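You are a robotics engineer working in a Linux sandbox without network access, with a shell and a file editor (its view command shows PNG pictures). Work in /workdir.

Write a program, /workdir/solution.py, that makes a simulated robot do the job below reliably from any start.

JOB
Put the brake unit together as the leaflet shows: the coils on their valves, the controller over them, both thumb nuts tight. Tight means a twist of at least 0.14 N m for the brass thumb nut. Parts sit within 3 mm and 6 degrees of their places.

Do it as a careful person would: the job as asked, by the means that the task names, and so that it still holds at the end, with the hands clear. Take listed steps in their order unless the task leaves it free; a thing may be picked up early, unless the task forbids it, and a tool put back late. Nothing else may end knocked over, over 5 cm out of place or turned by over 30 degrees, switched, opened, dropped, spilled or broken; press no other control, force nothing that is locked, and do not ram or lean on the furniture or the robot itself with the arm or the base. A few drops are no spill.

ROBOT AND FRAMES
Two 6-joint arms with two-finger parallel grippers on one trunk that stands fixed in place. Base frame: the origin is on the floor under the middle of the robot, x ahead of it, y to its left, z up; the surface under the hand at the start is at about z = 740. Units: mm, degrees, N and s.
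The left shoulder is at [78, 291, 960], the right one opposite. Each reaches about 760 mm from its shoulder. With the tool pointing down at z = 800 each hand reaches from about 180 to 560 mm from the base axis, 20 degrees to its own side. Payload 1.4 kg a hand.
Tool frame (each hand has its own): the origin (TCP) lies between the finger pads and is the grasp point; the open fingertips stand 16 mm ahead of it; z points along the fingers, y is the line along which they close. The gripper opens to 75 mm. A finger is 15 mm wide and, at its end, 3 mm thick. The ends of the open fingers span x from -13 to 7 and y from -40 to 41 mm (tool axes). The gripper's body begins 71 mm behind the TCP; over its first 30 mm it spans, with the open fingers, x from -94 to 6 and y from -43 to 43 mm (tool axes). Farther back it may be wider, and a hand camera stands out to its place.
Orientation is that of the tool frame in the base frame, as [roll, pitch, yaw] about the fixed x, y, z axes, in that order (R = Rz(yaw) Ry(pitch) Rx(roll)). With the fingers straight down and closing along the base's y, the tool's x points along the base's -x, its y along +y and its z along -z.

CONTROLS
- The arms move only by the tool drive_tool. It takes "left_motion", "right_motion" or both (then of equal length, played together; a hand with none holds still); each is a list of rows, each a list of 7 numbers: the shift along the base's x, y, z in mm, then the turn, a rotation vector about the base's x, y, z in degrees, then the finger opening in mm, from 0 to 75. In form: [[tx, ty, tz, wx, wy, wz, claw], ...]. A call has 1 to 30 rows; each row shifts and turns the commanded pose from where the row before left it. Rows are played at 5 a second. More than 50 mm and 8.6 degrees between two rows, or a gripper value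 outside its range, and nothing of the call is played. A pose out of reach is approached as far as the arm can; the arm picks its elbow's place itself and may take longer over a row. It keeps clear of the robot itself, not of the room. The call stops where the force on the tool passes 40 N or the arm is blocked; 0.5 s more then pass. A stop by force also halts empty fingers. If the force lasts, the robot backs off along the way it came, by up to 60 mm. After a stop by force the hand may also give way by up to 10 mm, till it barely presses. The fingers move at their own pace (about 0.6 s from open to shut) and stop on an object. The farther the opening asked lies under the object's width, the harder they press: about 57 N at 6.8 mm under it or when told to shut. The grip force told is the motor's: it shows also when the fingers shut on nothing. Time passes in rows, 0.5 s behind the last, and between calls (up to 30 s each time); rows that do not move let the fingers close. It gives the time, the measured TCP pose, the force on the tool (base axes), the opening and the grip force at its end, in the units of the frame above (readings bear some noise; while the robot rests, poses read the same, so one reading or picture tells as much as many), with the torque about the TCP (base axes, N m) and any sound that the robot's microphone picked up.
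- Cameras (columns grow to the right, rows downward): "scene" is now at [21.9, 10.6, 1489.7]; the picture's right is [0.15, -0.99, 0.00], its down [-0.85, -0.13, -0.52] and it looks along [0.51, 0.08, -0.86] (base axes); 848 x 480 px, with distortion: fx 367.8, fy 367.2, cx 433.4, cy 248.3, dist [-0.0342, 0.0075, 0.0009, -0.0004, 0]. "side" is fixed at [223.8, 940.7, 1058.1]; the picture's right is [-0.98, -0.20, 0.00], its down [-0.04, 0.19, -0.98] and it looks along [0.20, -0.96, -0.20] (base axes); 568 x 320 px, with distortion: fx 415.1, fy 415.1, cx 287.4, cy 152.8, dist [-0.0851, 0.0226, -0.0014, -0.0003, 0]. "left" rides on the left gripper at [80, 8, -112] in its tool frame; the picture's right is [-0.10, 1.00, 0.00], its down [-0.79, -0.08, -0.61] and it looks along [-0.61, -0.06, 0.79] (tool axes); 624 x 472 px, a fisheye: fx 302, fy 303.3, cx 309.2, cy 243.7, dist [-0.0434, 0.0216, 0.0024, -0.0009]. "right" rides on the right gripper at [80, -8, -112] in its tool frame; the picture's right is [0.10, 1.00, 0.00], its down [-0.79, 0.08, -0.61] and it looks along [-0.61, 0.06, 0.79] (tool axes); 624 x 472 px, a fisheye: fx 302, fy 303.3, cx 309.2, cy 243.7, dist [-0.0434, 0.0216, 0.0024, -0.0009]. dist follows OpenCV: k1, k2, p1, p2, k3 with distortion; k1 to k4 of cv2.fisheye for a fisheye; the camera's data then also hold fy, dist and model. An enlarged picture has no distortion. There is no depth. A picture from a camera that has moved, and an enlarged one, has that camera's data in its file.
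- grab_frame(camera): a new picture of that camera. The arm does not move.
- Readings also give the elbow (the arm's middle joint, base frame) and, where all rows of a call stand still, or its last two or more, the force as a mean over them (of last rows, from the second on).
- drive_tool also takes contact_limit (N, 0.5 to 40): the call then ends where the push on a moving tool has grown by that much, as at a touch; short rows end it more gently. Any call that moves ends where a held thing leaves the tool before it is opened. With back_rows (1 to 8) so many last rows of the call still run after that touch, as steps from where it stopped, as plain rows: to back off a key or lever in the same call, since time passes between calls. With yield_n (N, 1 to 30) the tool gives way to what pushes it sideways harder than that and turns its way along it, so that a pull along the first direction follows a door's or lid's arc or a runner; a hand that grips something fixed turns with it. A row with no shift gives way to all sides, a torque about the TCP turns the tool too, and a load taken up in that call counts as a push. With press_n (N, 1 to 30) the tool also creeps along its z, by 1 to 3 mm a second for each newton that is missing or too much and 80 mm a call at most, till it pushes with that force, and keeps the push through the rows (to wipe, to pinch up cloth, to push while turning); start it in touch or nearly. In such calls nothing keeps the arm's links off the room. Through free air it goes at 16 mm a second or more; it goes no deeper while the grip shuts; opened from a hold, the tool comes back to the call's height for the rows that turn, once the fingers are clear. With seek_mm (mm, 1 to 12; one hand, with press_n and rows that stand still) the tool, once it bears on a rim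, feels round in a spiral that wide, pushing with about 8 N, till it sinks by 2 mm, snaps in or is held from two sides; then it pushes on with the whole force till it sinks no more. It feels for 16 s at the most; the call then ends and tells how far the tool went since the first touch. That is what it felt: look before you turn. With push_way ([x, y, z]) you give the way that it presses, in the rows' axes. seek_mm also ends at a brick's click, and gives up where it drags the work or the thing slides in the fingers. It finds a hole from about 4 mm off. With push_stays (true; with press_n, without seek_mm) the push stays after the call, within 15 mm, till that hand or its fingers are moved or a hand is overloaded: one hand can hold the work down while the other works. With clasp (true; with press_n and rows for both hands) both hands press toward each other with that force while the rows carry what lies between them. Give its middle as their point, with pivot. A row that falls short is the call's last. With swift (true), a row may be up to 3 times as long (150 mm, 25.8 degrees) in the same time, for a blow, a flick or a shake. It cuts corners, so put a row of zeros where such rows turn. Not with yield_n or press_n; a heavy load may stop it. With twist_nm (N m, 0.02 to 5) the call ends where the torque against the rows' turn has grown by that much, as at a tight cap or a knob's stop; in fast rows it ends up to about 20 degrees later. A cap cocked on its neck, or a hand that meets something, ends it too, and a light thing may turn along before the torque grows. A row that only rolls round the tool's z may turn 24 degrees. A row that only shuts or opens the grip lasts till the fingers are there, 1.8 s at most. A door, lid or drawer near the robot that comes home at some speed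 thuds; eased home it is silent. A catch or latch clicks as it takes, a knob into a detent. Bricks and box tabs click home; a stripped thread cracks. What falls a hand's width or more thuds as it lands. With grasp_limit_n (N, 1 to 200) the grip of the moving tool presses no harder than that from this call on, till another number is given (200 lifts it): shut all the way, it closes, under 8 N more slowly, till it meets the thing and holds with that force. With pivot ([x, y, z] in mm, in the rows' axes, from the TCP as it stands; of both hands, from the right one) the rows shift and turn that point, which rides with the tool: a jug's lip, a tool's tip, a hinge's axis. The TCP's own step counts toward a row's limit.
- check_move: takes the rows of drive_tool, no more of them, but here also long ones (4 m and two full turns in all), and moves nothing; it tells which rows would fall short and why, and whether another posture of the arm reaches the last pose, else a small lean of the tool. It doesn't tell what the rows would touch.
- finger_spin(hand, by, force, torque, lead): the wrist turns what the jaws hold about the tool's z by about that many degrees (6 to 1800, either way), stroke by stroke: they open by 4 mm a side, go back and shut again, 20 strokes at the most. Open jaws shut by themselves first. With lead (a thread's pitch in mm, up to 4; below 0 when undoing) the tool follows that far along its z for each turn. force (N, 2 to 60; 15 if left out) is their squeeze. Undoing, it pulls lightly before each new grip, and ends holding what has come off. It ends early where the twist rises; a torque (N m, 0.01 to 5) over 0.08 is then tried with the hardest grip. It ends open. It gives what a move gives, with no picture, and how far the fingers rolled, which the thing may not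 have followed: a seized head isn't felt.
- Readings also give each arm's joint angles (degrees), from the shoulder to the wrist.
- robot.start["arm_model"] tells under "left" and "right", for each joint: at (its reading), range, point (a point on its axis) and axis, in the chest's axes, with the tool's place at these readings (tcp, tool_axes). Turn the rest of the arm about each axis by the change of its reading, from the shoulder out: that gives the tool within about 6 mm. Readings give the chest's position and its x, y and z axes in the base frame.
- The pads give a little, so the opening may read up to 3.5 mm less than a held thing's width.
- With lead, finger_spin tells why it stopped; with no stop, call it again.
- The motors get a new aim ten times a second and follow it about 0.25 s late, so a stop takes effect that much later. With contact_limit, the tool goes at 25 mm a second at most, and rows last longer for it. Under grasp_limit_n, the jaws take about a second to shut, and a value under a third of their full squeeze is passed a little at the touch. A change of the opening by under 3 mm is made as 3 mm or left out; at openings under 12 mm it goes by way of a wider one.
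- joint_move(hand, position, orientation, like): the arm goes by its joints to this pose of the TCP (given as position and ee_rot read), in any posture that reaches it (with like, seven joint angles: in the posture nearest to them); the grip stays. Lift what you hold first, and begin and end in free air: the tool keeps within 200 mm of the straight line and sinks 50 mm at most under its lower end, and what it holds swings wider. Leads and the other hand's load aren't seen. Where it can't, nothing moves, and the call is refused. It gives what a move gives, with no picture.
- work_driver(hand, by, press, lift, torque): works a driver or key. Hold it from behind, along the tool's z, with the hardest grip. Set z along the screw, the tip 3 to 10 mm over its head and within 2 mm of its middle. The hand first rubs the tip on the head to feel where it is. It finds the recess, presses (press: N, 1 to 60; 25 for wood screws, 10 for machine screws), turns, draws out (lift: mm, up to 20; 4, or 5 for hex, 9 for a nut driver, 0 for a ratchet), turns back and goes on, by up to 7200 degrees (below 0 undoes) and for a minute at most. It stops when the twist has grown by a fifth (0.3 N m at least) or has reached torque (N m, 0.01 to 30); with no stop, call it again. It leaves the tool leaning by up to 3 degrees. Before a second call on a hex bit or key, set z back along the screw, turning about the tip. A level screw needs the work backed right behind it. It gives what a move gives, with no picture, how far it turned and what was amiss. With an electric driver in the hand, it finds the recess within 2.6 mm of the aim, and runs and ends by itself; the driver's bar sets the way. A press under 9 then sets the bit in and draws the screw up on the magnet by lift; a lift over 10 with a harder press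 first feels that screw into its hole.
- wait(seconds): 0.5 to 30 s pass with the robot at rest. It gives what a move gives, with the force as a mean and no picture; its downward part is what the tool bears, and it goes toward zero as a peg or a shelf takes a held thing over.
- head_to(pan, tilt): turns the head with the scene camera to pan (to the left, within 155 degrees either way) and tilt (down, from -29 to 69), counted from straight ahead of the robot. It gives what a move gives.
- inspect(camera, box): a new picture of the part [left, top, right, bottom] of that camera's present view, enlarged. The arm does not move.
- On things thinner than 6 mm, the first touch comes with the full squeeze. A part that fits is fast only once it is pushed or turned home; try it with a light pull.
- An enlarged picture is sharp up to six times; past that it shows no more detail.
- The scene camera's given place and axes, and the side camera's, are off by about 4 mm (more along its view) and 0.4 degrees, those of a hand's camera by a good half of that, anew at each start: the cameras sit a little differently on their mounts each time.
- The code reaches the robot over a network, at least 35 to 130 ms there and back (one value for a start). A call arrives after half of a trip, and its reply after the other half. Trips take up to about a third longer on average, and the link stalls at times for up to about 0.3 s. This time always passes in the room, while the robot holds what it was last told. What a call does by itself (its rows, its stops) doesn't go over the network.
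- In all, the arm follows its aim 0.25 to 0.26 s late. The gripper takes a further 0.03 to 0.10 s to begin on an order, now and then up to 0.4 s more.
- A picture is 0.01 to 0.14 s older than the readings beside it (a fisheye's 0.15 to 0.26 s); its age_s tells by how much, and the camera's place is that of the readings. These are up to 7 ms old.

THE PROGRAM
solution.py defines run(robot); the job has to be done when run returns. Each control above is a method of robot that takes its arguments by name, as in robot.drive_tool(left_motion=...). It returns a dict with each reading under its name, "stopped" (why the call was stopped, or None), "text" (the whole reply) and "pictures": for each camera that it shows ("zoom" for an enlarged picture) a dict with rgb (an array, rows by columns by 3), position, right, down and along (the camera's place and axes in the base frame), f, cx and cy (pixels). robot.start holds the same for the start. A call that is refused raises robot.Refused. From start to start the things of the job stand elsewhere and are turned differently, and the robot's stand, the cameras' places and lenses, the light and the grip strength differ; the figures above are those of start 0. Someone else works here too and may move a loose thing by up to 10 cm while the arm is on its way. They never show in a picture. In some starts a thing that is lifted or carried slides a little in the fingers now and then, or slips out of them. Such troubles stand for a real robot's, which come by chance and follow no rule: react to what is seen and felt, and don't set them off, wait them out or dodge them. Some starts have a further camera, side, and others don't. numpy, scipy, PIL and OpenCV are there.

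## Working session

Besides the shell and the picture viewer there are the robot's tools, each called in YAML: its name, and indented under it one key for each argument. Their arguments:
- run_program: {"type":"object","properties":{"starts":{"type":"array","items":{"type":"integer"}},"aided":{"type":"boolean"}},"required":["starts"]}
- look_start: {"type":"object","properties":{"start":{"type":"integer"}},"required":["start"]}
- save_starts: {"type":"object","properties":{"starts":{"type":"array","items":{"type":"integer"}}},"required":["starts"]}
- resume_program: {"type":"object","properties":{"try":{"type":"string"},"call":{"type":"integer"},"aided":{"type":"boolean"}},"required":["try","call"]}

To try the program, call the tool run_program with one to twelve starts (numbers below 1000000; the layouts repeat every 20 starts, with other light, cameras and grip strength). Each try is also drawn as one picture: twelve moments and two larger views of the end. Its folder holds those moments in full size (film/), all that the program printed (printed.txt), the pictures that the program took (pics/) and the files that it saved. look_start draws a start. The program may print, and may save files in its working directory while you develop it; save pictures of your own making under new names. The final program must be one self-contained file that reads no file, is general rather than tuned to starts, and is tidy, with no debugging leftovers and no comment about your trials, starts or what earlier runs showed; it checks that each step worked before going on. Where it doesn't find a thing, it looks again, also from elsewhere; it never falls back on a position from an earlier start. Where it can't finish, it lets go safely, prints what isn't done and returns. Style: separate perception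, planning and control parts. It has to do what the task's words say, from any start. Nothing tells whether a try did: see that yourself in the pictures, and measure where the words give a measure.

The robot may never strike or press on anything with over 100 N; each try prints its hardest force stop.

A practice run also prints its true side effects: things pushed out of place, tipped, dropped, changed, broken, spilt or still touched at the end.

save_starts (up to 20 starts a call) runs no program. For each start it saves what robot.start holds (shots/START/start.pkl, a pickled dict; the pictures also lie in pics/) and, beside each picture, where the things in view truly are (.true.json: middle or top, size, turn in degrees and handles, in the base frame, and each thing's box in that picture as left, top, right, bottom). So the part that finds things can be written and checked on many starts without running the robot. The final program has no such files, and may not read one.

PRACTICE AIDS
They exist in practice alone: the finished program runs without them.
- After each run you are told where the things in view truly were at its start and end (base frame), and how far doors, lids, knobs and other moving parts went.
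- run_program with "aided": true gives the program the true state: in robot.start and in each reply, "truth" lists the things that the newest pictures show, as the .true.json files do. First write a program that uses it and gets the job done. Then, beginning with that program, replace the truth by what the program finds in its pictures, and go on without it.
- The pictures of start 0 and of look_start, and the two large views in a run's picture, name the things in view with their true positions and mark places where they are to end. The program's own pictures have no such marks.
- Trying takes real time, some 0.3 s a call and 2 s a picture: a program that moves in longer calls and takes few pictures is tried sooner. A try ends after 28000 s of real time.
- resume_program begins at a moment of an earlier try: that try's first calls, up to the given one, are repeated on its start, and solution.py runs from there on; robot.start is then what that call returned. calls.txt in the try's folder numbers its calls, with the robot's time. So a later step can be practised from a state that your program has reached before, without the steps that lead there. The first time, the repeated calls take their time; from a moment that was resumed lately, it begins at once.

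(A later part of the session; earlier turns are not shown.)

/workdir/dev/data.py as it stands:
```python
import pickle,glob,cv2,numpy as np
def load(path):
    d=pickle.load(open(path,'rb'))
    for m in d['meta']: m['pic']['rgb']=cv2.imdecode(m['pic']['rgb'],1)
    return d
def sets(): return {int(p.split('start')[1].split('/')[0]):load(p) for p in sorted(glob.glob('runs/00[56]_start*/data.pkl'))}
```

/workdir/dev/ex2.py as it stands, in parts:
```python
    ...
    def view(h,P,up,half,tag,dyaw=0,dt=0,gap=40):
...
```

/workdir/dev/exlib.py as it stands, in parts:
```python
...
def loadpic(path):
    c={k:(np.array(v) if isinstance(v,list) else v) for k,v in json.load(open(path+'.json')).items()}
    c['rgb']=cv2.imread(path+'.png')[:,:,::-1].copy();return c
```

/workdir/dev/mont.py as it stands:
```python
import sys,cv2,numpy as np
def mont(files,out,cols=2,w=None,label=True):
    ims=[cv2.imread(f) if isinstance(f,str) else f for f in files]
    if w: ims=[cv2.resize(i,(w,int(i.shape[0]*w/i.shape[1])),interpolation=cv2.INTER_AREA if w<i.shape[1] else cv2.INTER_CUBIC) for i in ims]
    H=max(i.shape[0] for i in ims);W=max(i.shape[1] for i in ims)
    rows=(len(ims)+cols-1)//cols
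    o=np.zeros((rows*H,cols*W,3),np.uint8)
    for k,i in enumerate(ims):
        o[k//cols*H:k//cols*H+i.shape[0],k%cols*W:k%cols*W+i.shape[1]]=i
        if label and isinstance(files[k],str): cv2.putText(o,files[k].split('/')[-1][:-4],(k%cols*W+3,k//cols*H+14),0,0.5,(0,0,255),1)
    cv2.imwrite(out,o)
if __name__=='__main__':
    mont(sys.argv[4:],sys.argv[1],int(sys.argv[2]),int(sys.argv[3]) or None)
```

```bash
cd /workdir; d=$(ls -d runs/*|tail -1); head -c 1500 $d/printed.txt; python3 dev/mont.py view/a.png 2 900 $d/pics/*zoom.png; cat $d/pics/*zoom.json
```

```text
-62.27107139773446 [ 360.6 -686.  -216.6]
 left t 2.2 cmd [330. 520. 900.] err [ 0.1  0.  -1.2] rot [ 0.18  0.09 -0.33] F [-2.4, -2.2, -1.1] M [0.01, -0.01, 0.0] gap 29.5 0.0 
(array([330.1, 520. , 898.8]), array([[-0.89, -0.46, -0.  ],
       [-0.46,  0.89,  0.  ],
       [-0.  ,  0.  , -1.  ]]))
 left t 6.3 cmd [330. 520. 900.] err [-0.4 -0.7 -1.4] rot [-0.16  0.16 -0.33] F [0.5, -1.4, -1.2] M [0.03, -0.04, -0.02] gap 29.5 0.0 
(array([329.6, 519.3, 898.6]), array([[ 0.3 , -0.95, -0.  ],
       [-0.95, -0.3 , -0.  ],
       [ 0.  ,  0.  , -1.  ]]))
300 0 every row is in reach
300 15 every row is in reach
280 0 every row is in reach
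280 15 right hand would fall short: row 1 (row 1: the arm would meet the robot's body; short by 38.0 mm and 2.0 degrees; no clear posture reaches the last pose from here; it does with the tool turned by [-10.0, 11.0, -3.0] degrees about the base axes)
260 0 every row is in reach
260 15 right hand would fall short: row 1 (row 1: the arm would meet the robot's body; short by 44.0 mm and 2.0 degrees; no clear posture reaches the last pose from here; it does with the tool turned by [0.0, 15.0, 0.0] degrees about the base axes)
240 0 right hand would fall short: row 1 (row 1: the arm would meet the robot's body; short by 7.0 mm and 0.0 degrees; no clear posture reaches the last pose from here; it does with the tool turned by [-11.0, 11.0, 0.0] degrees about the base axes)
240 15 right hand would fall short: row 1 (row 1: the arm would meet the robot's{"position": [-30.6, 1206.0, 1116.6], "right": [-0.9111, -0.4122, 0.0], "down": [-0.0795, 0.1758, -0.9812], "along": [0.4044, -0.894, -0.193], "f": 646.3, "cx": 323.7, "cy": 197.4, "age_s": 0.077}{"position": [-30.6, 1206.0, 1116.6], "right": [-0.9111, -0.4122, 0.0], "down": [-0.0795, 0.1758, -0.9812], "along": [0.4044, -0.894, -0.193], "f": 2194.9, "cx": 413.5, "cy": 41.4, "age_s": 0.071}{"position": [-30.6, 1206.0, 1116.6], "right": [-0.9111, -0.4122, 0.0], "down": [-0.0795, 0.1758, -0.9812], "along": [0.4044, -0.894, -0.193], "f": 646.3, "cx": 323.7, "cy": 197.4, "age_s": 0.055}{"position": [-30.6, 1206.0, 1116.6], "right": [-0.9111, -0.4122, 0.0], "down": [-0.0795, 0.1758, -0.9812], "along": [0.4044, -0.894, -0.193], "f": 2194.9, "cx": 413.5, "cy": 41.4, "age_s": 0.048}
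```

View /workdir/view/a.png

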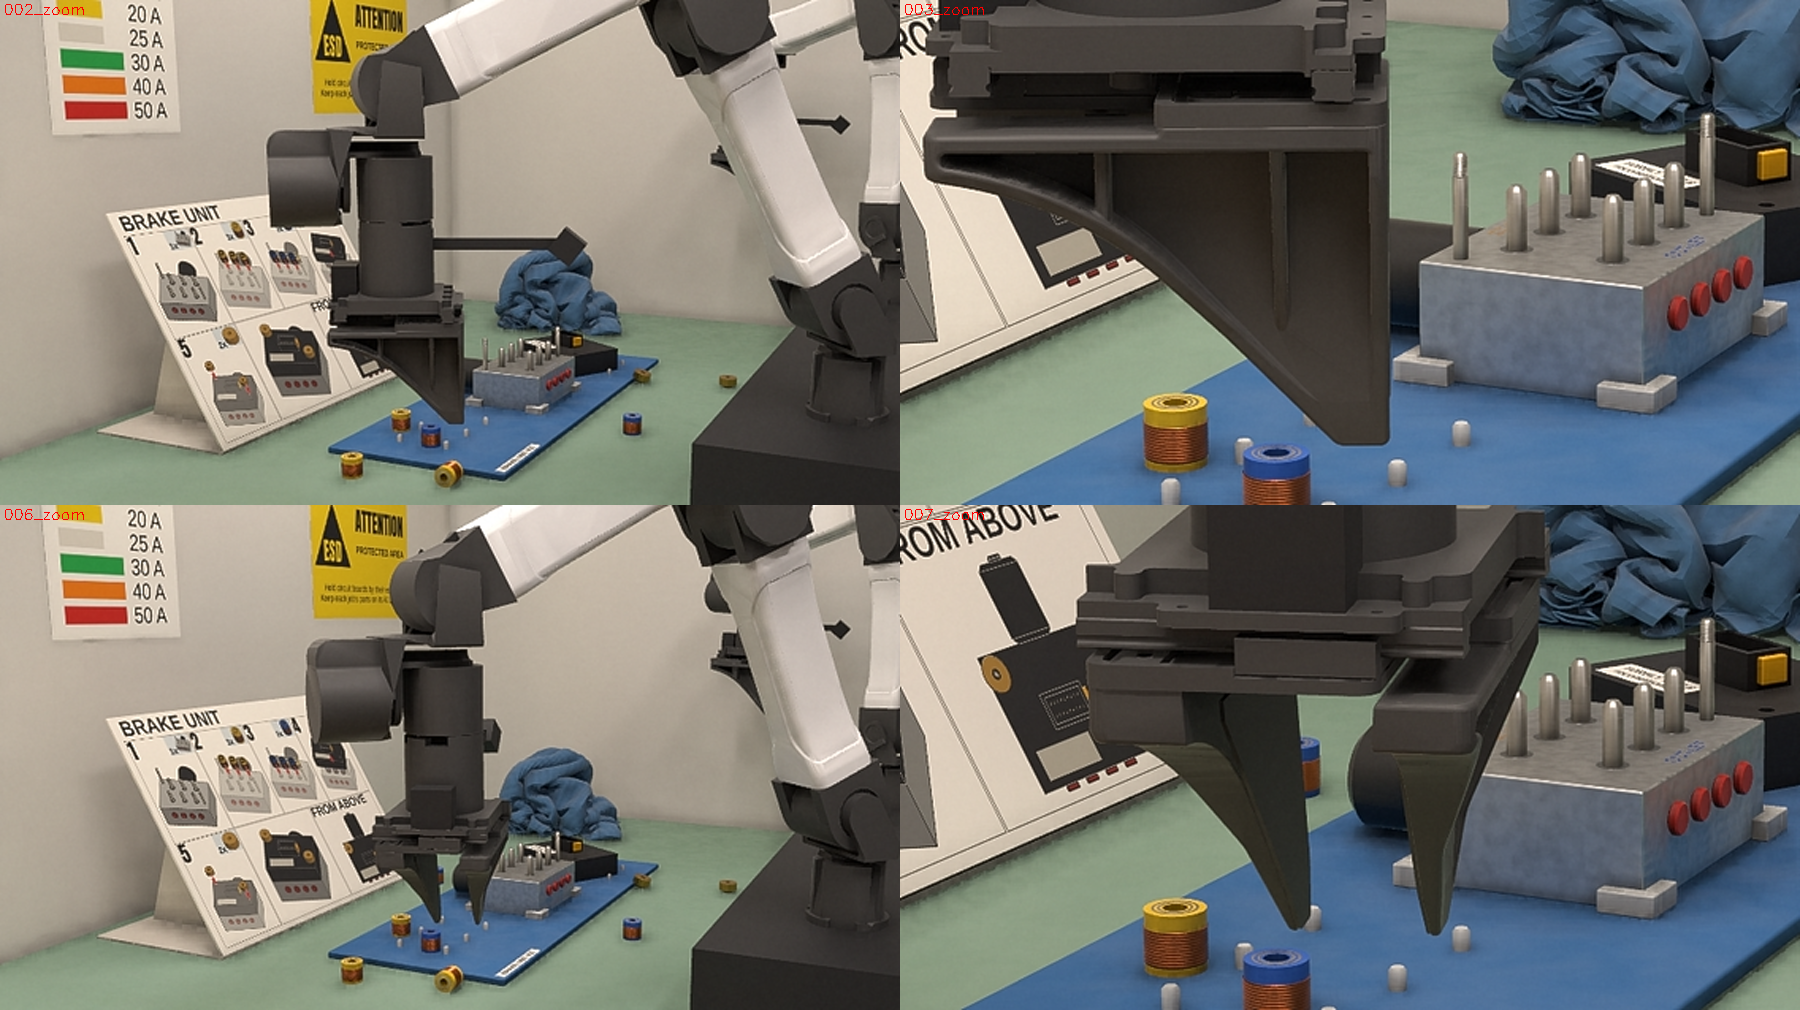

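```bash
cd /workdir; d=runs/008_start7; grep '^\[[56]' $d/printed.txt | cut -c1-260; python3 - <<'E'
import sys; sys.path.insert(0,'dev')
from exlib import *; from data import *
def ray(c,u): return c['along']+c['right']*(u[0]-c['cx'])/c['f']+c['down']*(u[1]-c['cy'])/c['f']
s=loadpic('runs/008_start7/pics/002_zoom')
c=[m['pic'] for m in load('runs/005_start21/data.pkl')['meta'] if m['tag']=='all'][0]
r=ray(c,(424,341*848/640))
for z in (820,840,860,880):
    a=c['position']+r*(z-c['position'][2])/r[2]
    o=[]
    for u in((692,446),(775,330)):
        q=ray(s,np.array(u)/1.585);o.append(s['position']+q*(z-s['position'][2])/q[2])
    print(z,a,*o)
# leaflet corners
for u,z in (((228,455),740),((104,213),1005),((100,432),740)):
    q=ray(s,np.array(u)/1.585);print(s['position']+q*(z-s['position'][2])/q[2])
c=loadpic('runs/003_start7/pics/001_zoom')
for u,z in (((176,437),740),((675,463),740),((128,21),1005),((717,47),1005)):
    q=ray(c,u);print(c['position']+q*(z-c['position'][2])/q[2])
c=loadpic('runs/003_start7/pics/008_zoom')
for u,z in (((433,146),757),((539,151),757),((645,157),757),((410,252),757),((519,258),757),((629,264),757),((359,42),748),((262,438),748),((280,430),748),((502,421),748)):
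    q=ray(c,u);print(c['position']+q*(z-c['position'][2])/q[2])
c=loadpic('runs/003_start7/pics/007_zoom')
for u,z in (((356,406),757),((504,414),757),((602,76),748),((383,73),780),((576,172),780),((439,385),780),((240,273),780),((538,173),780),((296,280),780),((390,96),780),((423,116),780),((351,208),780),((317,188),780),((423,156),797),((469,179),797),((411,249),797),((367,225),797)):
    q=ray(c,u);print(c['position']+q*(z-c['position'][2])/q[2])
c=loadpic('runs/003_start7/pics/006_zoom');print('blk')
for u,z in (((281,137),794),((575,337),794),((247,377),757),((263,378),757),((301,379),757),((301,372),757),((253,338),757),((586,395),757),((529,393),757),((587,190),757),((587,222),757),((269,173),757),((387,80),771),((480,84),771),((433,51),791)):
    q=ray(c,u);print(c['position']+q*(z-c['position'][2])/q[2])
E
```

```text
[590, -300, 800] 0 {'d': np.float64(559.7893264434398)} right hand would fall short: row 1 (row 1: joint 4 at its end (1 is at the shoulder); short by 60.0 mm and 0.0 degrees; no clear posture reaches the last pose from here; it does with the tool turned by [0
[575, -300, 800] 0 {'d': np.float64(544.9487040080011)} right hand would fall short: row 1 (row 1: joint 4 at its end (1 is at the shoulder); short by 39.0 mm and 0.0 degrees; no clear posture reaches the last pose from here; it does with the tool turned by [1
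[545, -300, 800] 0 {'d': np.float64(515.3), 'q': array([ 0.  , 77.65, 20.7 , 81.66,  0.  ,  0.  ])} every row is in reach
[535, -300, 800] 0 {'d': np.float64(505.4), 'q': array([ 0.  , 69.38, 37.27, 73.36,  0.  ,  0.  ])} every row is in reach
[525, -300, 800] 0 {'d': np.float64(495.5), 'q': array([ 0.  , 64.77, 46.32, 68.9 ,  0.  ,  0.  ])} every row is in reach
[600, -300, 800] 20 {'d': np.float64(485.9), 'q': array([ 0.  , 61.15, 53.23, 45.61,  0.  ,  0.  ])} every row is in reach
[615, -300, 800] 20 {'d': np.float64(500.7), 'q': array([ 0.  , 66.95, 41.93, 51.12,  0.  ,  0.  ])} every row is in reach
820 [168.24  14.8  820.  ] [186.8 333.2 820. ] [ 210.34 -205.42  820.  ]
840 [163.93  14.36 840.  ] [172.14 392.05 840.  ] [ 194.09 -110.25  840.  ]
860 [159.61  13.92 860.  ] [157.48 450.91 860.  ] [177.85 -15.07 860.  ]
880 [155.29  13.48 880.  ] [142.82 509.76 880.  ] [161.6  80.1 880. ]
[709.61 342.22 740.  ]
[ 859.13  350.02 1005.  ]
[904.51 338.57 740.  ]
[715.41 353.62 740.  ]
[712.38 -68.46 740.  ]
[ 859.27  347.58 1005.  ]
[ 853.43  -70.21 1005.  ]
[543.65 245.05 757.  ]
[543.86 195.35 757.  ]
[543.5  145.73 757.  ]
[484.66 245.1  757.  ]
[484.51 195.56 757.  ]
[484.38 145.75 757.  ]
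[609.75 294.93 748.  ]
[391.48 294.58 748.  ]
[395.83 287.65 748.  ]
[406.16 192.39 748.  ]
[ 427.02 -141.66  757.  ]
[ 427.02 -200.95  757.  ]
[ 607.85 -260.    748.  ]
[ 578.25 -154.92  780.  ]
[ 531.37 -232.91  780.  ]
[ 425.66 -169.97  780.  ]
[472.88 -92.54 780.  ]
[ 529.88 -217.05  780.  ]
[ 470.93 -115.1   780.  ]
[ 566.12 -157.35  780.  ]
[ 556.41 -170.81  780.  ]
[ 507.45 -138.6   780.  ]
[ 516.6  -124.89  780.  ]
[ 523.24 -165.51  797.  ]
[ 512.93 -183.53  797.  ]
[ 477.53 -158.28  797.  ]
[ 487.92 -141.27  797.  ]
blk
[535.77  77.9  794.  ]
[446.   -45.63 794.  ]
[441.25  85.31 757.  ]
[441.18  78.74 757.  ]
[441.67  63.19 757.  ]
[444.98  63.46 757.  ]
[459.98  84.58 757.  ]
[441.34 -53.19 757.  ]
[440.84 -30.01 757.  ]
[543.2  -52.26 757.  ]
[526.52 -52.48 757.  ]
[543.68  85.37 757.  ]
[586.44  36.77 771.  ]
[586.75  -3.85 771.  ]
[587.47  17.14 791.  ]
```

```bash
cd /workdir
python3 - <<'E'
import sys; sys.path.insert(0,'dev')
from data import *
np.set_printoptions(precision=2,suppress=True,linewidth=200)
for s,d in sets().items():
    for cam in('scene','left','right'):
        o=[]
        for m in d['meta']:
            if m['cam']!=cam: continue
            a=m['pic']['rgb'][::4,::4].reshape(-1,3).astype(float)+1
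            u=np.log(a[:,0]/a[:,1]);v=np.log(a[:,2]/a[:,1])
            k=(u<-0.02)&(v<0.03)&(u+v<-0.2)&(a[:,1]>50)
            if k.mean()>0.2: o.append('%.2f/%.2f/%d'%(np.median(u[k]),np.median(v[k]),np.median(a[k,1])))
        print(s,cam,*o[:6])
E
```

```text
21 scene -0.15/-0.15/133 -0.15/-0.15/128 -0.15/-0.14/130 -0.16/-0.16/115 -0.15/-0.15/139 -0.16/-0.16/113
21 left -0.17/-0.16/113 -0.17/-0.16/112 -0.16/-0.15/120 -0.17/-0.15/105 -0.17/-0.16/110 -0.17/-0.15/119
21 right -0.16/-0.15/83
26 scene -0.35/-0.01/177 -0.36/-0.01/162 -0.36/0.00/159 -0.36/-0.01/155 -0.35/-0.01/170 -0.38/-0.01/148
26 left -0.20/-0.12/155 -0.21/-0.12/153 -0.20/-0.11/160 -0.21/-0.11/151 -0.21/-0.12/144
26 right -0.20/-0.11/163 -0.20/-0.12/135 -0.21/-0.11/122
30 scene -0.11/-0.17/151 -0.11/-0.18/139 -0.11/-0.18/142 -0.12/-0.19/135 -0.11/-0.18/150 -0.12/-0.19/132
30 left -0.11/-0.19/109 -0.11/-0.19/133 -0.11/-0.19/121 -0.11/-0.18/115
30 right -0.11/-0.21/115 -0.10/-0.23/103
32 scene -0.14/-0.15/134 -0.14/-0.15/126 -0.14/-0.15/126 -0.14/-0.16/112 -0.15/-0.16/130 -0.15/-0.16/110
32 left -0.18/-0.14/129 -0.18/-0.13/97 -0.18/-0.12/108 -0.18/-0.13/105
32 right -0.20/-0.13/87
35 scene -0.12/-0.16/147 -0.13/-0.16/139 -0.12/-0.16/142 -0.13/-0.18/125 -0.13/-0.16/147 -0.14/-0.17/123
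35 left -0.16/-0.15/127 -0.16/-0.13/130 -0.16/-0.14/132 -0.17/-0.15/139 -0.17/-0.14/126
35 right -0.20/-0.14/136 -0.20/-0.14/112 -0.20/-0.13/144
22 scene -0.12/-0.14/160 -0.13/-0.14/148 -0.12/-0.13/153 -0.14/-0.15/135 -0.12/-0.14/166 -0.15/-0.15/132
22 left -0.10/-0.17/140 -0.09/-0.15/134 -0.09/-0.15/131 -0.10/-0.15/137
22 right -0.13/-0.17/105 -0.13/-0.17/100
34 scene -0.15/-0.17/167 -0.15/-0.17/162 -0.15/-0.16/165 -0.16/-0.18/149 -0.15/-0.17/178 -0.16/-0.18/148
34 left -0.21/-0.18/114 -0.20/-0.17/138 -0.21/-0.16/127 -0.21/-0.16/121
34 right -0.10/-0.21/94 -0.11/-0.22/94
37 scene
37 left -0.23/-0.16/129 -0.24/-0.15/130 -0.24/-0.16/115 -0.23/-0.14/147 -0.23/-0.16/127 -0.23/-0.14/152
37 right -0.23/-0.17/94 -0.23/-0.16/108
```

```bash
cd /workdir; mkdir -p src; cat > src/10_geometry.py <<'E'
"""Assembles the brake unit: six coils, the controller and two thumb nuts.

The arms' readings are too coarse for this job, so every fine move is guided by
a hand camera: solid models of the parts are fitted to its pictures, and the
hand is moved by the difference between what is seen and what is wanted.

Poses are 4 x 4 matrices. Units are mm, degrees, N and N m.
"""
from dataclasses import dataclass, field
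from functools import cached_property, lru_cache

import cv2
import numpy as np
from scipy.spatial import ConvexHull
from scipy.spatial.transform import Rotation

# =============================================================================
# Geometry
# =============================================================================

X, Y, Z = np.eye(3)


def unit(vector):
    return vector / (np.linalg.norm(vector, axis=-1, keepdims=True) + 1e-12)


def angle_between(a, b):
    return float(np.degrees(np.arccos(np.clip(unit(a) @ unit(b), -1, 1))))


def heading(vector):
    return float(np.degrees(np.arctan2(vector[1], vector[0])))


def wrapped(degrees):
    return (degrees + 180) % 360 - 180


def turn(axis, degrees=1.0):
    """The rotation matrix of the rotation vector axis * degrees."""
    return cv2.Rodrigues(np.radians(np.asarray(axis, float) * degrees))[0]


def turn_vector(rotation):
    return Rotation.from_matrix(rotation).as_rotvec(degrees=True)


def turn_onto(a, b):
    """The least rotation that takes direction a to direction b."""
    axis = np.cross(unit(a), unit(b))
    if np.linalg.norm(axis) < 1e-6:
        axis = np.cross(a, X if abs(unit(a)[0]) < 0.9 else Y)
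    return turn(unit(axis), angle_between(a, b))


def frame(position=(0, 0, 0), rotation=np.eye(3)):
    pose = np.eye(4)
    pose[:3, :3], pose[:3, 3] = rotation, position
    return pose


def inverse(pose):
    return frame(-pose[:3, :3].T @ pose[:3, 3], pose[:3, :3].T)


def place_of(pose):
    return pose[:3, 3].copy()


def axis_of(pose):
    return pose[:3, 2].copy()


def distance(a, b):
    return float(np.linalg.norm(a[:3, 3] - b[:3, 3]))


def carried(pose, points):
    """Points given in the frame of the pose, in the frame that holds the pose."""
    return np.asarray(points, float) @ pose[:3, :3].T + pose[:3, 3]


def shifted(pose, shift):
    return frame(shift) @ pose


def turned(pose, rotation, pivot):
    return frame(pivot - rotation @ pivot, rotation) @ pose


def blend(a, b, share):
    """The pose that lies this share of the straight way from a to b."""
    swing = turn_vector(b[:3, :3] @ a[:3, :3].T)
    return frame(place_of(a) + share * (place_of(b) - place_of(a)), turn(swing, share) @ a[:3, :3])


def line_points(a, b, step):
    count = max(1, int(np.linalg.norm(b - a) / step))
    return a + np.outer((np.arange(count) + 0.5) / count, b - a), np.tile(unit(b - a), (count, 1))


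class Hull:
    """A convex solid, given by its corners."""

    def __init__(self, corners, colour=None):
        self.corners, self.colour = np.array(corners, float), colour
        hull = ConvexHull(self.corners)
        self.planes = np.unique(hull.equations.round(6), axis=0)
        self.facets = self.corners[hull.simplices]

    def hit(self, origin, rays):
        """How far each ray goes before it enters the solid."""
        height = self.planes[:, :3] @ origin + self.planes[:, 3]
        rate = rays @ self.planes[:, :3].T + 1e-12
        reach = -height / rate
        enter = np.where(rate < 0, reach, -np.inf).max(axis=1)
        leave = np.where(rate > 0, reach, np.inf).min(axis=1)
        return np.where((enter < leave) & (enter > 0), enter, np.inf)

    def clearance(self, points):
        return (points @ self.planes[:, :3].T + self.planes[:, 3]).max(axis=1)

    def skin(self, step):
        """Points that cover the surface."""
        patches = []
        for a, b, c in self.facets:
            count = int(np.ceil(max(map(np.linalg.norm, (b - a, c - a, c - b))) / step * 1.5))
            u, v = (g.ravel() / count for g in np.mgrid[:count + 1, :count + 1])
            patches.append((a + np.outer(u, b - a) + np.outer(v, c - a))[u + v < 1.0001])
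        points = np.vstack(patches)
        _, first = np.unique(np.floor(points / step), axis=0, return_index=True)
        return np.vstack([self.corners, points[first]])


class Box(Hull):
    def __init__(self, xs, ys, zs, colour=None, sharp=True):
        super().__init__([(x, y, z) for x in xs for y in ys for z in zs], colour)
        self.sharp = sharp

    def edges(self, eye, step):
        """Points on the edges, and the edges' directions there."""
        pairs = [(i, i | bit) for i in range(8) for bit in (1, 2, 4) if not i & bit]
        return [line_points(self.corners[i], self.corners[j], step) for i, j in pairs
                if self.sharp and np.linalg.norm(self.corners[i] - self.corners[j]) > 1]


class Round:
    """A cylinder along the z axis of the frame `at`."""

    def __init__(self, radius, zs, colour=None, at=np.eye(4), rims=(0, 1), sides=True):
        self.radius, self.zs, self.colour = radius, zs, colour
        self.at, self.back, self.rims, self.sides = at, inverse(at), rims, sides
        self.corners = carried(at, [(x, y, z) for x in (-radius, radius)
                                    for y in (-radius, radius) for z in zs])

    def hit(self, origin, rays):
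        origin, rays = carried(self.back, origin), rays @ self.at[:3, :3] + 1e-12
        a = (rays[:, :2] ** 2).sum(axis=1)
        b = rays[:, :2] @ origin[:2]
        square = b * b - a * (origin[:2] @ origin[:2] - self.radius ** 2)
        root = np.sqrt(np.maximum(square, 0))
        low, high = ((z - origin[2]) / rays[:, 2] for z in self.zs)
        enter = np.maximum((-b - root) / a, np.minimum(low, high))
        leave = np.minimum((-b + root) / a, np.maximum(low, high))
        return np.where((square > 0) & (enter < leave) & (enter > 0), enter, np.inf)

    def clearance(self, points):
        x, y, z = carried(self.back, points).T
        return np.maximum(np.hypot(x, y) - self.radius, np.maximum(self.zs[0] - z, z - self.zs[1]))

    def edges(self, eye, step):
        """Points on the rims and on the outline as seen from the eye, and their directions."""
        angles = np.linspace(0, 2 * np.pi, max(10, int(2 * np.pi * self.radius / step)), endpoint=False)
        ring = np.column_stack([np.cos(angles), np.sin(angles), 0 * angles])
        found = [(ring * self.radius + self.zs[end] * Z, np.cross(Z, ring)) for end in self.rims]
        eye = carried(self.back, eye)
        off_axis = np.hypot(*eye[:2])
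        if self.sides and off_axis > 1.5 * self.radius:
            for sign in (-1, 1):
                spread = sign * np.degrees(np.arccos(self.radius / off_axis))
                foot = turn(Z, heading(eye) + spread) @ X * self.radius
                found.append(line_points(foot + self.zs[0] * Z, foot + self.zs[1] * Z, step))
        return [(carried(self.at, points), ways @ self.at[:3, :3].T) for points, ways in found]


def disc(radius, z, colour=None, at=np.eye(4), facing=1):
    """A flat round mark on a face at height z that looks up (facing 1) or down (-1)."""
    return Round(radius, sorted((z, z + 0.03 * facing)), colour, at, rims=(0,), sides=False)


@dataclass(eq=False)
class Body:
    """Solids at a pose."""
    solids: list
    pose: np.ndarray

    def hit(self, origin, rays):
        """For each ray, the distance to the first solid and that solid's number (-1: none)."""
        origin, rays = carried(inverse(self.pose), origin), rays @ self.pose[:3, :3]
        reaches = np.array([solid.hit(origin, rays) for solid in self.solids])
        nearest = reaches.min(axis=0)
        return nearest, np.where(np.isfinite(nearest), reaches.argmin(axis=0), -1)

    @cached_property
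    def bounds(self):
        corners = carried(self.pose, np.vstack([solid.corners for solid in self.solids]))
        return corners.min(axis=0), corners.max(axis=0)

    def clearance(self, points, horizon=25.0):
        """How far each point is from the body, up to the horizon; below zero inside it."""
        low, high = self.bounds
        near = ((points > low - horizon) & (points < high + horizon)).all(axis=1)
        result = np.full(len(points), horizon)
        if near.any():
            local = carried(inverse(self.pose), points[near])
            gaps = np.min([solid.clearance(local) for solid in self.solids], axis=0)
            result[near] = np.minimum(gaps, horizon)
        return result


E
cat > src/20_kit.py <<'E'
# =============================================================================
# Shapes of the kit and of the hands
# =============================================================================

# The block's frame lies in the middle of its top face, with x toward its motor.
BLOCK_HEIGHT, BOARD_THICKNESS = 46.0, 8.0
VALVE_HEIGHT, STUD_HEIGHT = 25.0, 41.0
VALVES = {'yellow': [(20, y) for y in (0, -30, 30)], 'blue': [(-20, y) for y in (0, -30, 30)]}
STUDS = [(33.5, 52.0), (-25.0, -52.0)]
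PEGS = [(x, y) for x in (53, -7) for y in (130, 180, 230)] + [(-64, -158), (-64, -218)]
COIL_HEIGHT, NUT_HEIGHT, CONTROLLER_HEIGHT, CONNECTOR_HEIGHT = 22.0, 14.0, 32.0, 17.0


def block_solids(g={}):
    G = lambda k, v: g.get(k, v)
    forward = turn(Y, 90)
    hx, hy = G('hx', 45.8), G('hy', 61.8)
    solids = [Box((-hx, hx), (-hy, hy), (-0.4, 0), 'grey'),
              Box((-hx, hx), (-hy, hy), (-BLOCK_HEIGHT, -0.5), sharp=False),
              Round(G('mr', 20.5), (48, G('ml', 98)), 'black', frame((0, 0, G('mz', -23)), forward), rims=(1,))]
    for y in (-1.5, -0.5, 0.5, 1.5):
        solids.append(Round(G('pr', 6), (G('px', -48.6), -45), 'red', frame((0, y * G('py', 22), G('pz', -17)), forward), rims=(0, 1)))
    for x, y in VALVES['yellow'] + VALVES['blue']:
        at = frame((x / 20 * G('vx', 20), y / 30 * G('vy', 30), 0))
        solids += [disc(G('dr', 6.5), G('dz', 0.2), None, at), Round(G('vr', 4), (0, G('vs', 22.5)), None, at, rims=()),
                   Round(G('tr', 2.2), (22.5, G('vh', VALVE_HEIGHT)), None, at, rims=(1,), sides=False)]
    for i, (x, y) in enumerate(STUDS):
        at = frame((G('sx%d' % i, x), G('sy%d' % i, y), 0))
        solids += [Round(G('sr', 3), (0, 39.5), None, at, rims=(0,)),
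                   Round(G('st', 1.8), (39.5, G('sh', STUD_HEIGHT)), None, at, rims=(1,), sides=False)]
    return solids


def board_solids():
    top = -BLOCK_HEIGHT
    solids = [Box((-99, 121), (-280, 280), (top - BOARD_THICKNESS, top), 'board')]
    solids += [Round(3.5, (top, top + 9), 'grey', frame((x, y, 0))) for x, y in PEGS]
    for side in (-1, 1):
        solids += [Box((-53, -30), (side * 46, side * 69), (top, top + 9), 'grey'),
                   Box((33, 53), (side * 62, side * 69), (top, top + 9), 'grey')]
    return solids


def coil_solids(colour, g={}):
    G = lambda k, v: g.get(k, v)
    top = COIL_HEIGHT / 2
    r, a, b = G('r', 11.0), G('a', -8), G('b', 5)
    return [Round(r, (b, top), colour), Round(r, (G('bot', -top), a), colour),
            Round(G('w', 11.3), (a, b), 'copper'),
            disc(G('r1', 8.4), top, 'ring'), disc(G('r2', 7.5), top + 0.03, colour),
            disc(G('r3', 6.5), top + 0.06, 'ring'), disc(G('r4', 5.7), top + 0.09, colour),
            disc(G('h', 4.4), top + 0.12), disc(G('hb', 5.5), G('bot', -top), facing=-1)]


def nut_solids(g={}):
    G = lambda k, v: g.get(k, v)
    top = G('t', NUT_HEIGHT / 2)
    r = G('r', 12.85)
    return [Round(r, (top - 0.05, top), 'brass', rims=(1,), sides=False),
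            Round(r, (-top, 0.05 - top), 'brass', rims=(0,), sides=False),
            Round(r, (0.05 - top, top - 0.05), 'brass side', rims=()),
            disc(G('h', 3.4), top), disc(G('h', 3.4), -top, facing=-1)]


def controller_solids(g={}):
    """The frame lies in the middle of the lid; fitted, it is turned as the block's is."""
    G = lambda k, v: g.get(k, v)
    hx = G('hx', 46)
    solids = [Box((-hx, hx), (-62, 62), (-G('h', CONTROLLER_HEIGHT), 0), 'black'),
              Box((G('cx0', -10.5), G('cx1', 10.5)), (G('cy0', -22), G('cy1', 21)), (0, G('ch', CONNECTOR_HEIGHT)), 'black'),
              Box((G('lx0', -39), G('lx1', -22)), (G('ly0', -7), G('ly1', 52)), (0, 0.05), 'white'),
              Box((G('kx0', -7), G('kx1', 7)), (G('ky', -26), -21), (G('kz0', 4), G('kz1', 14)), 'latch')]
    return solids + [disc(G('hr', 3.4), 0, 'black', frame((G('sx%d' % i, x), G('sy%d' % i, y), 0))) for i, (x, y) in enumerate(STUDS)]


BLOCK, BOARD = block_solids(), board_solids()
SHAPES = {'yellow': coil_solids('yellow'), 'blue': coil_solids('blue'),
          'nut': nut_solids(), 'controller': controller_solids()}
COILS = ('yellow', 'blue')

# A finger in the tool frame, as (x, thickness, z) outward from its inner face.
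FINGER_TIP = 16.0
FINGER = [[(6, 3, FINGER_TIP), (-6, 3, FINGER_TIP), (6, 8, -3), (-25, 7, -3)],
          [(6, 8, -3), (-25, 7, -3), (6, 30, -48), (-70, 20, -48)],
          [(6, 31, -48), (-95, 20, -48), (6, 31, -72), (-95, 20, -72)]]


def finger_solids(opening):
    return [Hull([(x, side * (opening / 2 + y), z) for x, thickness, z in piece for y in (0, thickness)])
            for side in (-1, 1) for piece in FINGER]


E
cat > src/30_vision.py <<'E'
# =============================================================================
# Perception: pictures and the fitting of models to them
# =============================================================================

# Per material: its share of a usual picture, then the mean and the spread of
# log(red / green), log(blue / green) and log(brightness) after white balance.
MATERIALS = {
    'table': (0.30, (-0.16, -0.16, 4.8), (0.04, 0.04, 0.4)),
    'board': (0.30, (-0.55, 0.42, 4.5), (0.12, 0.08, 0.4)),
    'blue': (0.02, (-0.5, 0.62, 4.4), (0.2, 0.18, 0.5)),
    'yellow': (0.02, (0.2, -1.2, 4.7), (0.1, 0.4, 0.5)),
    'copper': (0.02, (0.65, -0.6, 4.2), (0.2, 0.3, 0.5)),
    'brass': (0.02, (0.3, -0.9, 4.5), (0.1, 0.3, 0.5)),
    'brass side': (0.02, (0.05, -0.7, 4.1), (0.12, 0.3, 0.5)),
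    'latch': (0.01, (0.4, -1.4, 4.6), (0.1, 0.4, 0.5)),
    'red': (0.01, (1.2, 0.05, 4.1), (0.3, 0.15, 0.5)),
    'black': (0.08, (0.0, 0.03, 3.6), (0.1, 0.12, 0.45)),
    'grey': (0.08, (0.02, 0.0, 4.8), (0.06, 0.06, 0.35)),
    'white': (0.04, (0.02, -0.03, 5.1), (0.05, 0.05, 0.3)),
    'ring': (0.02, (0.0, 0.0, 4.8), (0.12, 0.25, 0.4)),
}
TABLE_COLOUR = np.array([110.0, 130.0, 110.0])


def colour_features(rgb):
    logs = np.log(rgb + 6.0)
    return np.stack([logs[..., 0] - logs[..., 1], logs[..., 2] - logs[..., 1],
                     np.log(rgb.mean(axis=-1) + 6.0)], axis=-1)


def material_evidence(rgb):
    """For each material, by how much (a log ratio) each pixel speaks for it."""
    features, likelihoods = colour_features(rgb), {}
    for name, (_, mean, spread) in MATERIALS.items():
        spread = np.diag(spread) if np.ndim(spread) == 1 else np.array(spread)
        offsets = (features - np.float32(mean)) @ np.linalg.inv(spread).T.astype(np.float32)
        likelihoods[name] = (1 + (offsets ** 2).sum(axis=-1) / 6) ** -4.5 / abs(np.linalg.det(spread))
    anything = sum(MATERIALS[name][0] * value for name, value in likelihoods.items()) + 0.01
    return {name: np.clip(np.log(value / anything + 1e-6), -3, 3).astype(np.float32)
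            for name, value in likelihoods.items()}


def camera_pose(picture):
    axes = np.column_stack([picture['right'], picture['down'], picture['along']])
    return frame(picture['position'], Rotation.from_matrix(axes).as_matrix())


def lens_pixels(lens, points):
    """Where points of the camera's frame fall in its plain, distorted picture."""
    x, y, z = np.atleast_2d(points).T
    off_axis, k = np.hypot(x, y) + 1e-9, lens.get('dist', np.zeros(4))
    if lens.get('model') == 'fisheye':
        r = np.arctan2(off_axis, z)
        r = r * (1 + k[0] * r ** 2 + k[1] * r ** 4 + k[2] * r ** 6 + k[3] * r ** 8)
    else:
        r = np.minimum(off_axis / np.maximum(z, 1e-3), 2.0)
        r = r * (1 + k[0] * r ** 2 + k[1] * r ** 4)
    return np.column_stack([lens['f'] * r * x / off_axis + lens['cx'],
                            lens.get('fy', lens['f']) * r * y / off_axis + lens['cy']])


class View:
    """An enlarged picture, the camera's pose, and the bodies known to block the sight."""

    def __init__(self, picture, pose, gains, blockers=()):
        self.rgb = picture['rgb'].astype(np.float32) * np.float32(gains)
        self.f, self.centre = picture['f'], np.array([picture['cx'], picture['cy']])
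        self.pose, self.blockers = pose, list(blockers)
        self.height, self.width = self.rgb.shape[:2]

    @property
    def eye(self):
        return place_of(self.pose)

    @cached_property
    def smooth(self):
        return cv2.GaussianBlur(self.rgb, (0, 0), 0.8)

    @cached_property
    def evidence(self):
        return material_evidence(self.smooth)

    @cached_property
    def blocked(self):
        """Marks the pixels in which a blocker, or its close surroundings, may show."""
        mask = np.zeros((self.height, self.width), np.uint8)
        for body in self.blockers:
            for solid in body.solids:
                outline = cv2.convexHull(np.int32(self.pixels(carried(body.pose, solid.corners))))
                cv2.fillConvexPoly(mask, outline, 1)
                cv2.polylines(mask, [outline], True, 1, 1 + int(self.f * 0.012))
        return mask

    def pixels(self, points):
        local = carried(inverse(self.pose), points)
        return self.f * local[..., :2] / np.maximum(local[..., 2:], 5.0) + self.centre

    def rays(self, pixels):
        flat = (np.asarray(pixels, float) - self.centre) / self.f
        return unit(np.concatenate([flat, np.ones_like(flat[..., :1])], axis=-1)) @ self.pose[:3, :3].T

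    def on_level(self, pixels, z):
        rays = self.rays(pixels)
        return self.eye + rays * (z - self.eye[2]) / rays[..., 2:]

    def scale(self, point):
        """Pixels per mm at a point."""
        return self.f / max(carried(inverse(self.pose), point)[2], 20.0)

    def shows(self, pixels, margin=3):
        x, y = np.moveaxis(np.int32(np.clip(pixels, -1e4, 1e4)), -1, 0)
        inside = (x >= margin) & (x < self.width - margin) & (y >= margin) & (y < self.height - margin)
        return inside & (self.blocked[y.clip(0, self.height - 1), x.clip(0, self.width - 1)] == 0)


def sampled(image, pixels):
    pixels = np.float32(pixels)
    return cv2.remap(image, pixels[..., 0], pixels[..., 1], cv2.INTER_LINEAR, borderMode=cv2.BORDER_REPLICATE)


def painted(view, body, cells, others=()):
    """The body's solids as the camera would see them: the grid of pixels, and a solid for each."""
    low, high = body.bounds
    corners = view.pixels([(x, y, z) for x in (low[0], high[0]) for y in (low[1], high[1])
                           for z in (low[2], high[2])])
    (left, top), (right, bottom) = corners.min(axis=0), corners.max(axis=0)
    left, top = max(left, -view.width), max(top, -view.height)
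    right, bottom = min(right, 2 * view.width), min(bottom, 2 * view.height)
    grid = np.stack(np.meshgrid(np.arange(left, max(right, left + cells), cells),
                                np.arange(top, max(bottom, top + cells), cells)), axis=-1)
    rays = view.rays(grid.reshape(-1, 2))
    reach, numbers = body.hit(view.eye, rays)
    for other in others:
        numbers[other.hit(view.eye, rays)[0] < reach] = -1
    return grid, numbers.reshape(grid.shape[:2])


def colour_match(view, body, others=()):
    """The evidence for the body's colours: its sum (in mm squared), and its mean over what shows."""
    size = np.linalg.norm(np.subtract(*body.bounds))
    scale = view.scale(place_of(body.pose))
    step = max(1.0, size * scale / 110)
    grid, numbers = painted(view, body, step, others)
    shown, total, count = view.shows(grid), 0.0, 0
    for number, solid in enumerate(body.solids):
        where = shown & (numbers == number)
        if solid.colour and where.any():
            x, y = np.int32(grid[where] + 0.5).T
            total += view.evidence[solid.colour][y, x].sum()
            count += len(x)
    return total * (step / scale) ** 2, total / max(count, 1)


def colour_search(view, solids, poses, reach, others=()):
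    """Slides each pose across the picture, by `reach` mm at most, to where the colours fit best.

    Returns (score, pose) pairs, the best first.
    """
    size = np.linalg.norm(np.subtract(*Body(solids, np.eye(4)).bounds))
    middle = place_of(poses[0])
    cell = max(1.0, view.scale(middle) * max(size / 90, 0.9))
    span = int(np.ceil(reach * view.scale(middle) / cell))
    maps = {colour: cv2.blur(view.evidence[colour] * (view.blocked == 0), (int(cell) | 1,) * 2)
            for colour in {solid.colour for solid in solids} - {None}}
    results = []
    for pose in poses:
        grid, numbers = painted(view, Body(solids, pose), cell, others)
        corner = grid[0, 0] - span * cell
        window = np.array([[cell, 0, corner[0]], [0, cell, corner[1]]])
        extent = (grid.shape[1] + 2 * span, grid.shape[0] + 2 * span)
        scores = np.zeros((2 * span + 1, 2 * span + 1), np.float32)
        for colour, image in maps.items():
            stencil = np.isin(numbers, [i for i, solid in enumerate(solids) if solid.colour == colour])
            if stencil.any():
                patch = cv2.warpAffine(image, window, extent, flags=cv2.INTER_LINEAR | cv2.WARP_INVERSE_MAP)
                scores += cv2.matchTemplate(patch, np.float32(stencil), cv2.TM_CCORR)
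        row, column = np.unravel_index(scores.argmax(), scores.shape)
        pixel = view.pixels(place_of(pose))
        swing = turn_onto(view.rays(pixel), view.rays(pixel + cell * (np.array([column, row]) - span)))
        place = place_of(turned(pose, swing, view.eye))
        area = (cell / view.scale(middle)) ** 2
        results.append((float(scores.max()) * area, frame(place, pose[:3, :3])))
    return sorted(results, key=lambda result: -result[0])


def visible_edges(view, body, step, others):
    """Points on the body's edges that the camera should see, with their normals in the picture."""
    eye = carried(inverse(body.pose), view.eye)
    pieces = [piece for solid in body.solids for piece in solid.edges(eye, step)]
    points = carried(body.pose, np.vstack([piece[0] for piece in pieces]))
    ways = np.vstack([piece[1] for piece in pieces]) @ body.pose[:3, :3].T
    pixels = view.pixels(points)
    keep = view.shows(pixels)
    points, ways, pixels = points[keep], ways[keep], pixels[keep]
    reach, rays = np.linalg.norm(points - view.eye, axis=1), unit(points - view.eye)
    keep = body.hit(view.eye, rays)[0] > reach - 0.6
    for other in others:
        keep &= other.hit(view.eye, rays)[0] > reach - 0.6
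    along = unit(view.pixels(points + 0.1 * ways) - pixels)
    return points[keep], pixels[keep], (along @ [[0, -1], [1, 0]])[keep]


def find_edges(view, body, pixels, normals, span):
    """Looks along each normal for the edge that fits best: its offset, and its strength (0 to 1)."""
    offsets = np.arange(-span - 3, span + 4)
    path = pixels[:, None] + offsets[None, :, None] * normals[:, None]
    along = normals[:, None] @ [[0, 1], [-1, 0]]
    profile = sum(sampled(view.smooth, path + side * along) for side in (-1.2, 0, 1.2)) / 3
    change = profile[:, 4:-2] - profile[:, 2:-4]
    shade = change.mean(axis=2, keepdims=True)
    contrast = np.sqrt(shade[..., 0] ** 2 + 3 * ((change - shade) ** 2).mean(axis=2))
    contrast /= profile.mean(axis=(1, 2))[:, None] + 25
    contrast *= view.shows(path[:, 3:-3])
    merit = np.sqrt(contrast) * np.exp(-0.5 * (offsets[3:-3] / (span + 1.0)) ** 2)
    colours = np.array([solid.colour or '' for solid in body.solids] + [''])
    for side, part in ((-1, slice(0, -6)), (1, slice(6, None))):
        beside = colours[body.hit(view.eye, view.rays(pixels + side * 2.5 * normals))[1]]
        for colour in set(beside) - {''}:
            rows = beside == colour
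            merit[rows] *= 0.35 + 0.65 / (1 + np.exp(-1.5 * sampled(view.evidence[colour], path[rows, part])))
    peaks = (contrast[:, 1:-1] >= contrast[:, :-2]) & (contrast[:, 1:-1] > contrast[:, 2:])
    best = (merit[:, 1:-1] * peaks).argmax(axis=1) + 1
    rows = np.arange(len(best))
    before, peak, after = (contrast[rows, best + i] for i in (-1, 0, 1))
    fraction = np.clip(0.5 * (before - after) / (before - 2 * peak + after - 1e-9), -1, 1)
    strength = np.clip((peak - 0.012) / 0.05, 0, 1) * peaks[rows, best - 1]
    return offsets[3:-3][best] + fraction, strength


@dataclass
class Fit:
    pose: np.ndarray
    support: float = 0.0  # the share of the expected edges that was found in place
    colour: float = -3.0  # the mean evidence for the expected colours
    score: float = -1e9  # the summed evidence for them
    doubt: float = np.inf  # how far off the position may be, in mm


def fit_edges(view, solids, pose, reach, others=(), sway=20.0, rise=50.0):
    """Moves the pose until the model's edges lie on the picture's, which are within `reach` mm.

    It is held to its first tilt by `sway` degrees and to its first height by `rise` mm.
    """
    first, scale = pose, view.scale(place_of(pose))
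    size = np.linalg.norm(np.subtract(*Body(solids, np.eye(4)).bounds))
    step = max(2.0 / scale, size / 130)
    widest = max(reach * scale, 3.0)
    stiffness = 1 / np.array([50, 50, rise, sway, sway, 20.0]) ** 2
    for span in np.int32(np.ceil(np.r_[widest, np.geomspace(widest, 3, 4), 3])):
        body = Body(solids, pose)
        points, pixels, normals = visible_edges(view, body, step, others)
        if len(points) < 20:
            return Fit(pose)
        offsets, strength = find_edges(view, body, pixels, normals, span)
        goals, local = pixels + offsets[:, None] * normals, carried(inverse(pose), points)
        for tolerance in np.maximum(span * np.array([0.7, 0.4, 0.25, 0.2]), 0.7):
            points = carried(pose, local)
            misses = ((goals - view.pixels(points)) * normals).sum(axis=1)
            pull = np.column_stack([((view.pixels(points + 0.01 * axis) - view.pixels(points)) * normals)
                                    .sum(axis=1) / 0.01 for axis in (X, Y, Z)])
            jacobian = np.hstack([pull, np.radians(np.cross(points - place_of(pose), pull))])
            weights = 0.3 * strength / (1 + (misses / tolerance) ** 2) ** 2
            strayed = np.r_[place_of(pose) - place_of(first), turn_vector(pose[:3, :3] @ first[:3, :3].T)]
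            normal_matrix = jacobian.T @ (jacobian * weights[:, None]) + np.diag(stiffness)
            move = np.linalg.solve(normal_matrix, jacobian.T @ (weights * misses) - stiffness * strayed)
            pose = frame(place_of(pose) + move[:3], turn(move[3:]) @ pose[:3, :3])
    support = float(np.mean(strength * np.exp(-0.5 * (misses / 1.1) ** 2)))
    score, colour = colour_match(view, Body(solids, pose), others)
    doubt = float(np.sqrt(np.trace(np.linalg.inv(normal_matrix)[:3, :3])))
    return Fit(pose, support, colour, score, doubt)


E
cat > dev/build.py <<'E'
import glob,sys
def source(): return ''.join(open(f).read() for f in sorted(glob.glob('/workdir/src/*.py')))
if __name__=='__main__':
    open('/workdir/solution.py','w').write(source().rstrip()+'\n'+''.join('\n\n'+open(f).read() for f in sys.argv[1:]))
E
cat > dev/s.py <<'E'
import sys,time,pickle,glob,json; sys.path.insert(0,'/workdir/dev')
import build
open('/tmp/sol_src.py','w').write(build.source()); sys.path.insert(0,'/tmp')
from sol_src import *
import sol_src
from mont import mont
np.set_printoptions(precision=2,suppress=True,linewidth=200)
def overlay(view,bodies,text='',crop=None,size=None,others=()):
    im=np.clip(view.rgb,0,255).astype(np.uint8)[:,:,::-1].copy()
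    im[view.blocked>0]=(im[view.blocked>0]*0.6+np.array([0,40,0])).astype(np.uint8)
    k=1
    if crop is not None:
        c=view.pixels(place_of(bodies[0].pose));r=crop*view.scale(place_of(bodies[0].pose));k=size/(2*r);o=c-r
        im=cv2.warpAffine(im,np.array([[k,0,-o[0]*k],[0,k,-o[1]*k]]),(size,size),flags=cv2.INTER_LINEAR if k>1 else cv2.INTER_AREA)
    else: o=np.zeros(2)
    for b in bodies:
        _,px,_=visible_edges(view,b,4/k/view.scale(place_of(b.pose)),others)
        for p in (px-o)*k:
            x,y=int(round(p[0])),int(round(p[1]))
            if 0<=x<im.shape[1] and 0<=y<im.shape[0]: im[y,x]=(255,0,255) if b is bodies[0] else (255,255,0)
    for i,t in enumerate(text.split('\n')): cv2.putText(im,t,(2,11+12*i),0,0.36,(255,255,255),1,cv2.LINE_AA)
    return im
E
cat > dev/t_hand.py <<'E'
from s import *; from data import sets
def gains(d,cam):
    px=[]
    for m in d['meta']:
        if m['cam']!=cam or m['tag'] in('scene',): continue
        a=m['pic']['rgb'][::4,::4].reshape(-1,3).astype(float)+1
        if cam=='scene':
            if m['tag']=='all': return TABLE_COLOUR/np.median(m['pic']['rgb'][320:420,200:650].reshape(-1,3),axis=0)
            continue
        u=np.log(a[:,0]/a[:,1]);v=np.log(a[:,2]/a[:,1]);px.append(a[(u<-0.02)&(v<0.03)&(u+v<-0.2)&(a[:,1]>50)])
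    return TABLE_COLOUR/np.median(np.vstack(px),axis=0)
def kind(n): return 'yellow' if 'yellow' in n else 'blue' if 'blue valve' in n else 'nut' if 'nut' in n else 'controller' if 'contr' in n else 'block'
def hand_view(m,g):
    h=m['cam'];r=m['read'];tool=frame(r[h+'_position'],Rotation.from_euler('xyz',r[h+'_ee_rot'],degrees=True).as_matrix())
    return View(m['pic'],camera_pose(m['pic']),g,[Body(finger_solids(r[h+'_finger_gap']),tool)])
def axes(tilt):
    return [Z] if tilt==0 else [turn(Z,a)@turn(Y,tilt)@Z for a in range(0,360,20)]
if __name__=='__main__':
  out=[];ims={'small':[],'big':[]}
  for s,d in sets().items():
    G={c:gains(d,c) for c in('left','right')}
    for i,m in enumerate(d['meta']):
        if m['cam']=='scene': continue
        v=hand_view(m,G[m['cam']]);k=kind(m['tag']);t0=time.time()
        t=[t for t in d['things'] if ('block' in t['name'] if k=='block' else t['centre']==m['target'])][0]
        if k=='block': sol=BLOCK;P=[frame(np.array(t['centre'])+[-28,0,3])];reach=4
        elif k=='controller': sol=SHAPES[k];P=[frame(np.array(t['centre'])+[0,0,7.5],turn(Z,t['yaw']+90)@turn_onto(Z,a)) for a in axes(t['tilt'])];reach=4
        else: sol=SHAPES[k];P=[frame(t['centre'],turn_onto(Z,a)) for a in axes(t['tilt'])];reach=1.5
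        c=colour_search(v,sol,P,20)
        f=max((fit_edges(v,sol,p,reach) for _,p in c[:3]),key=lambda f:f.support)
        e=place_of(f.pose)-place_of(P[0]);tilt=angle_between(axis_of(f.pose),Z)
        out.append(dict(s=s,i=i,k=k,pose=f.pose,g=G[m['cam']],support=f.support,ref=P[0]))
        txt='%d.%d s%.2f c%.1f d%.2f\n%s\nt%.1f/%d %.1fs'%(s,i,f.support,f.colour,f.doubt,e.round(0),tilt,t['tilt'],time.time()-t0)
        big=k in('block','controller')
        ims['big' if big else 'small'].append(overlay(v,[Body(sol,f.pose)],txt,90 if big else 20,240 if big else 160))
  pickle.dump(out,open('dev/fits.pkl','wb'))
  mont(ims['small'],'view/a.png',11);mont(ims['big'],'view/b.png',7)
E
time python3 dev/t_hand.py
```

```text
real	0m35.393s
user	0m33.816s
sys	0m1.538s
```

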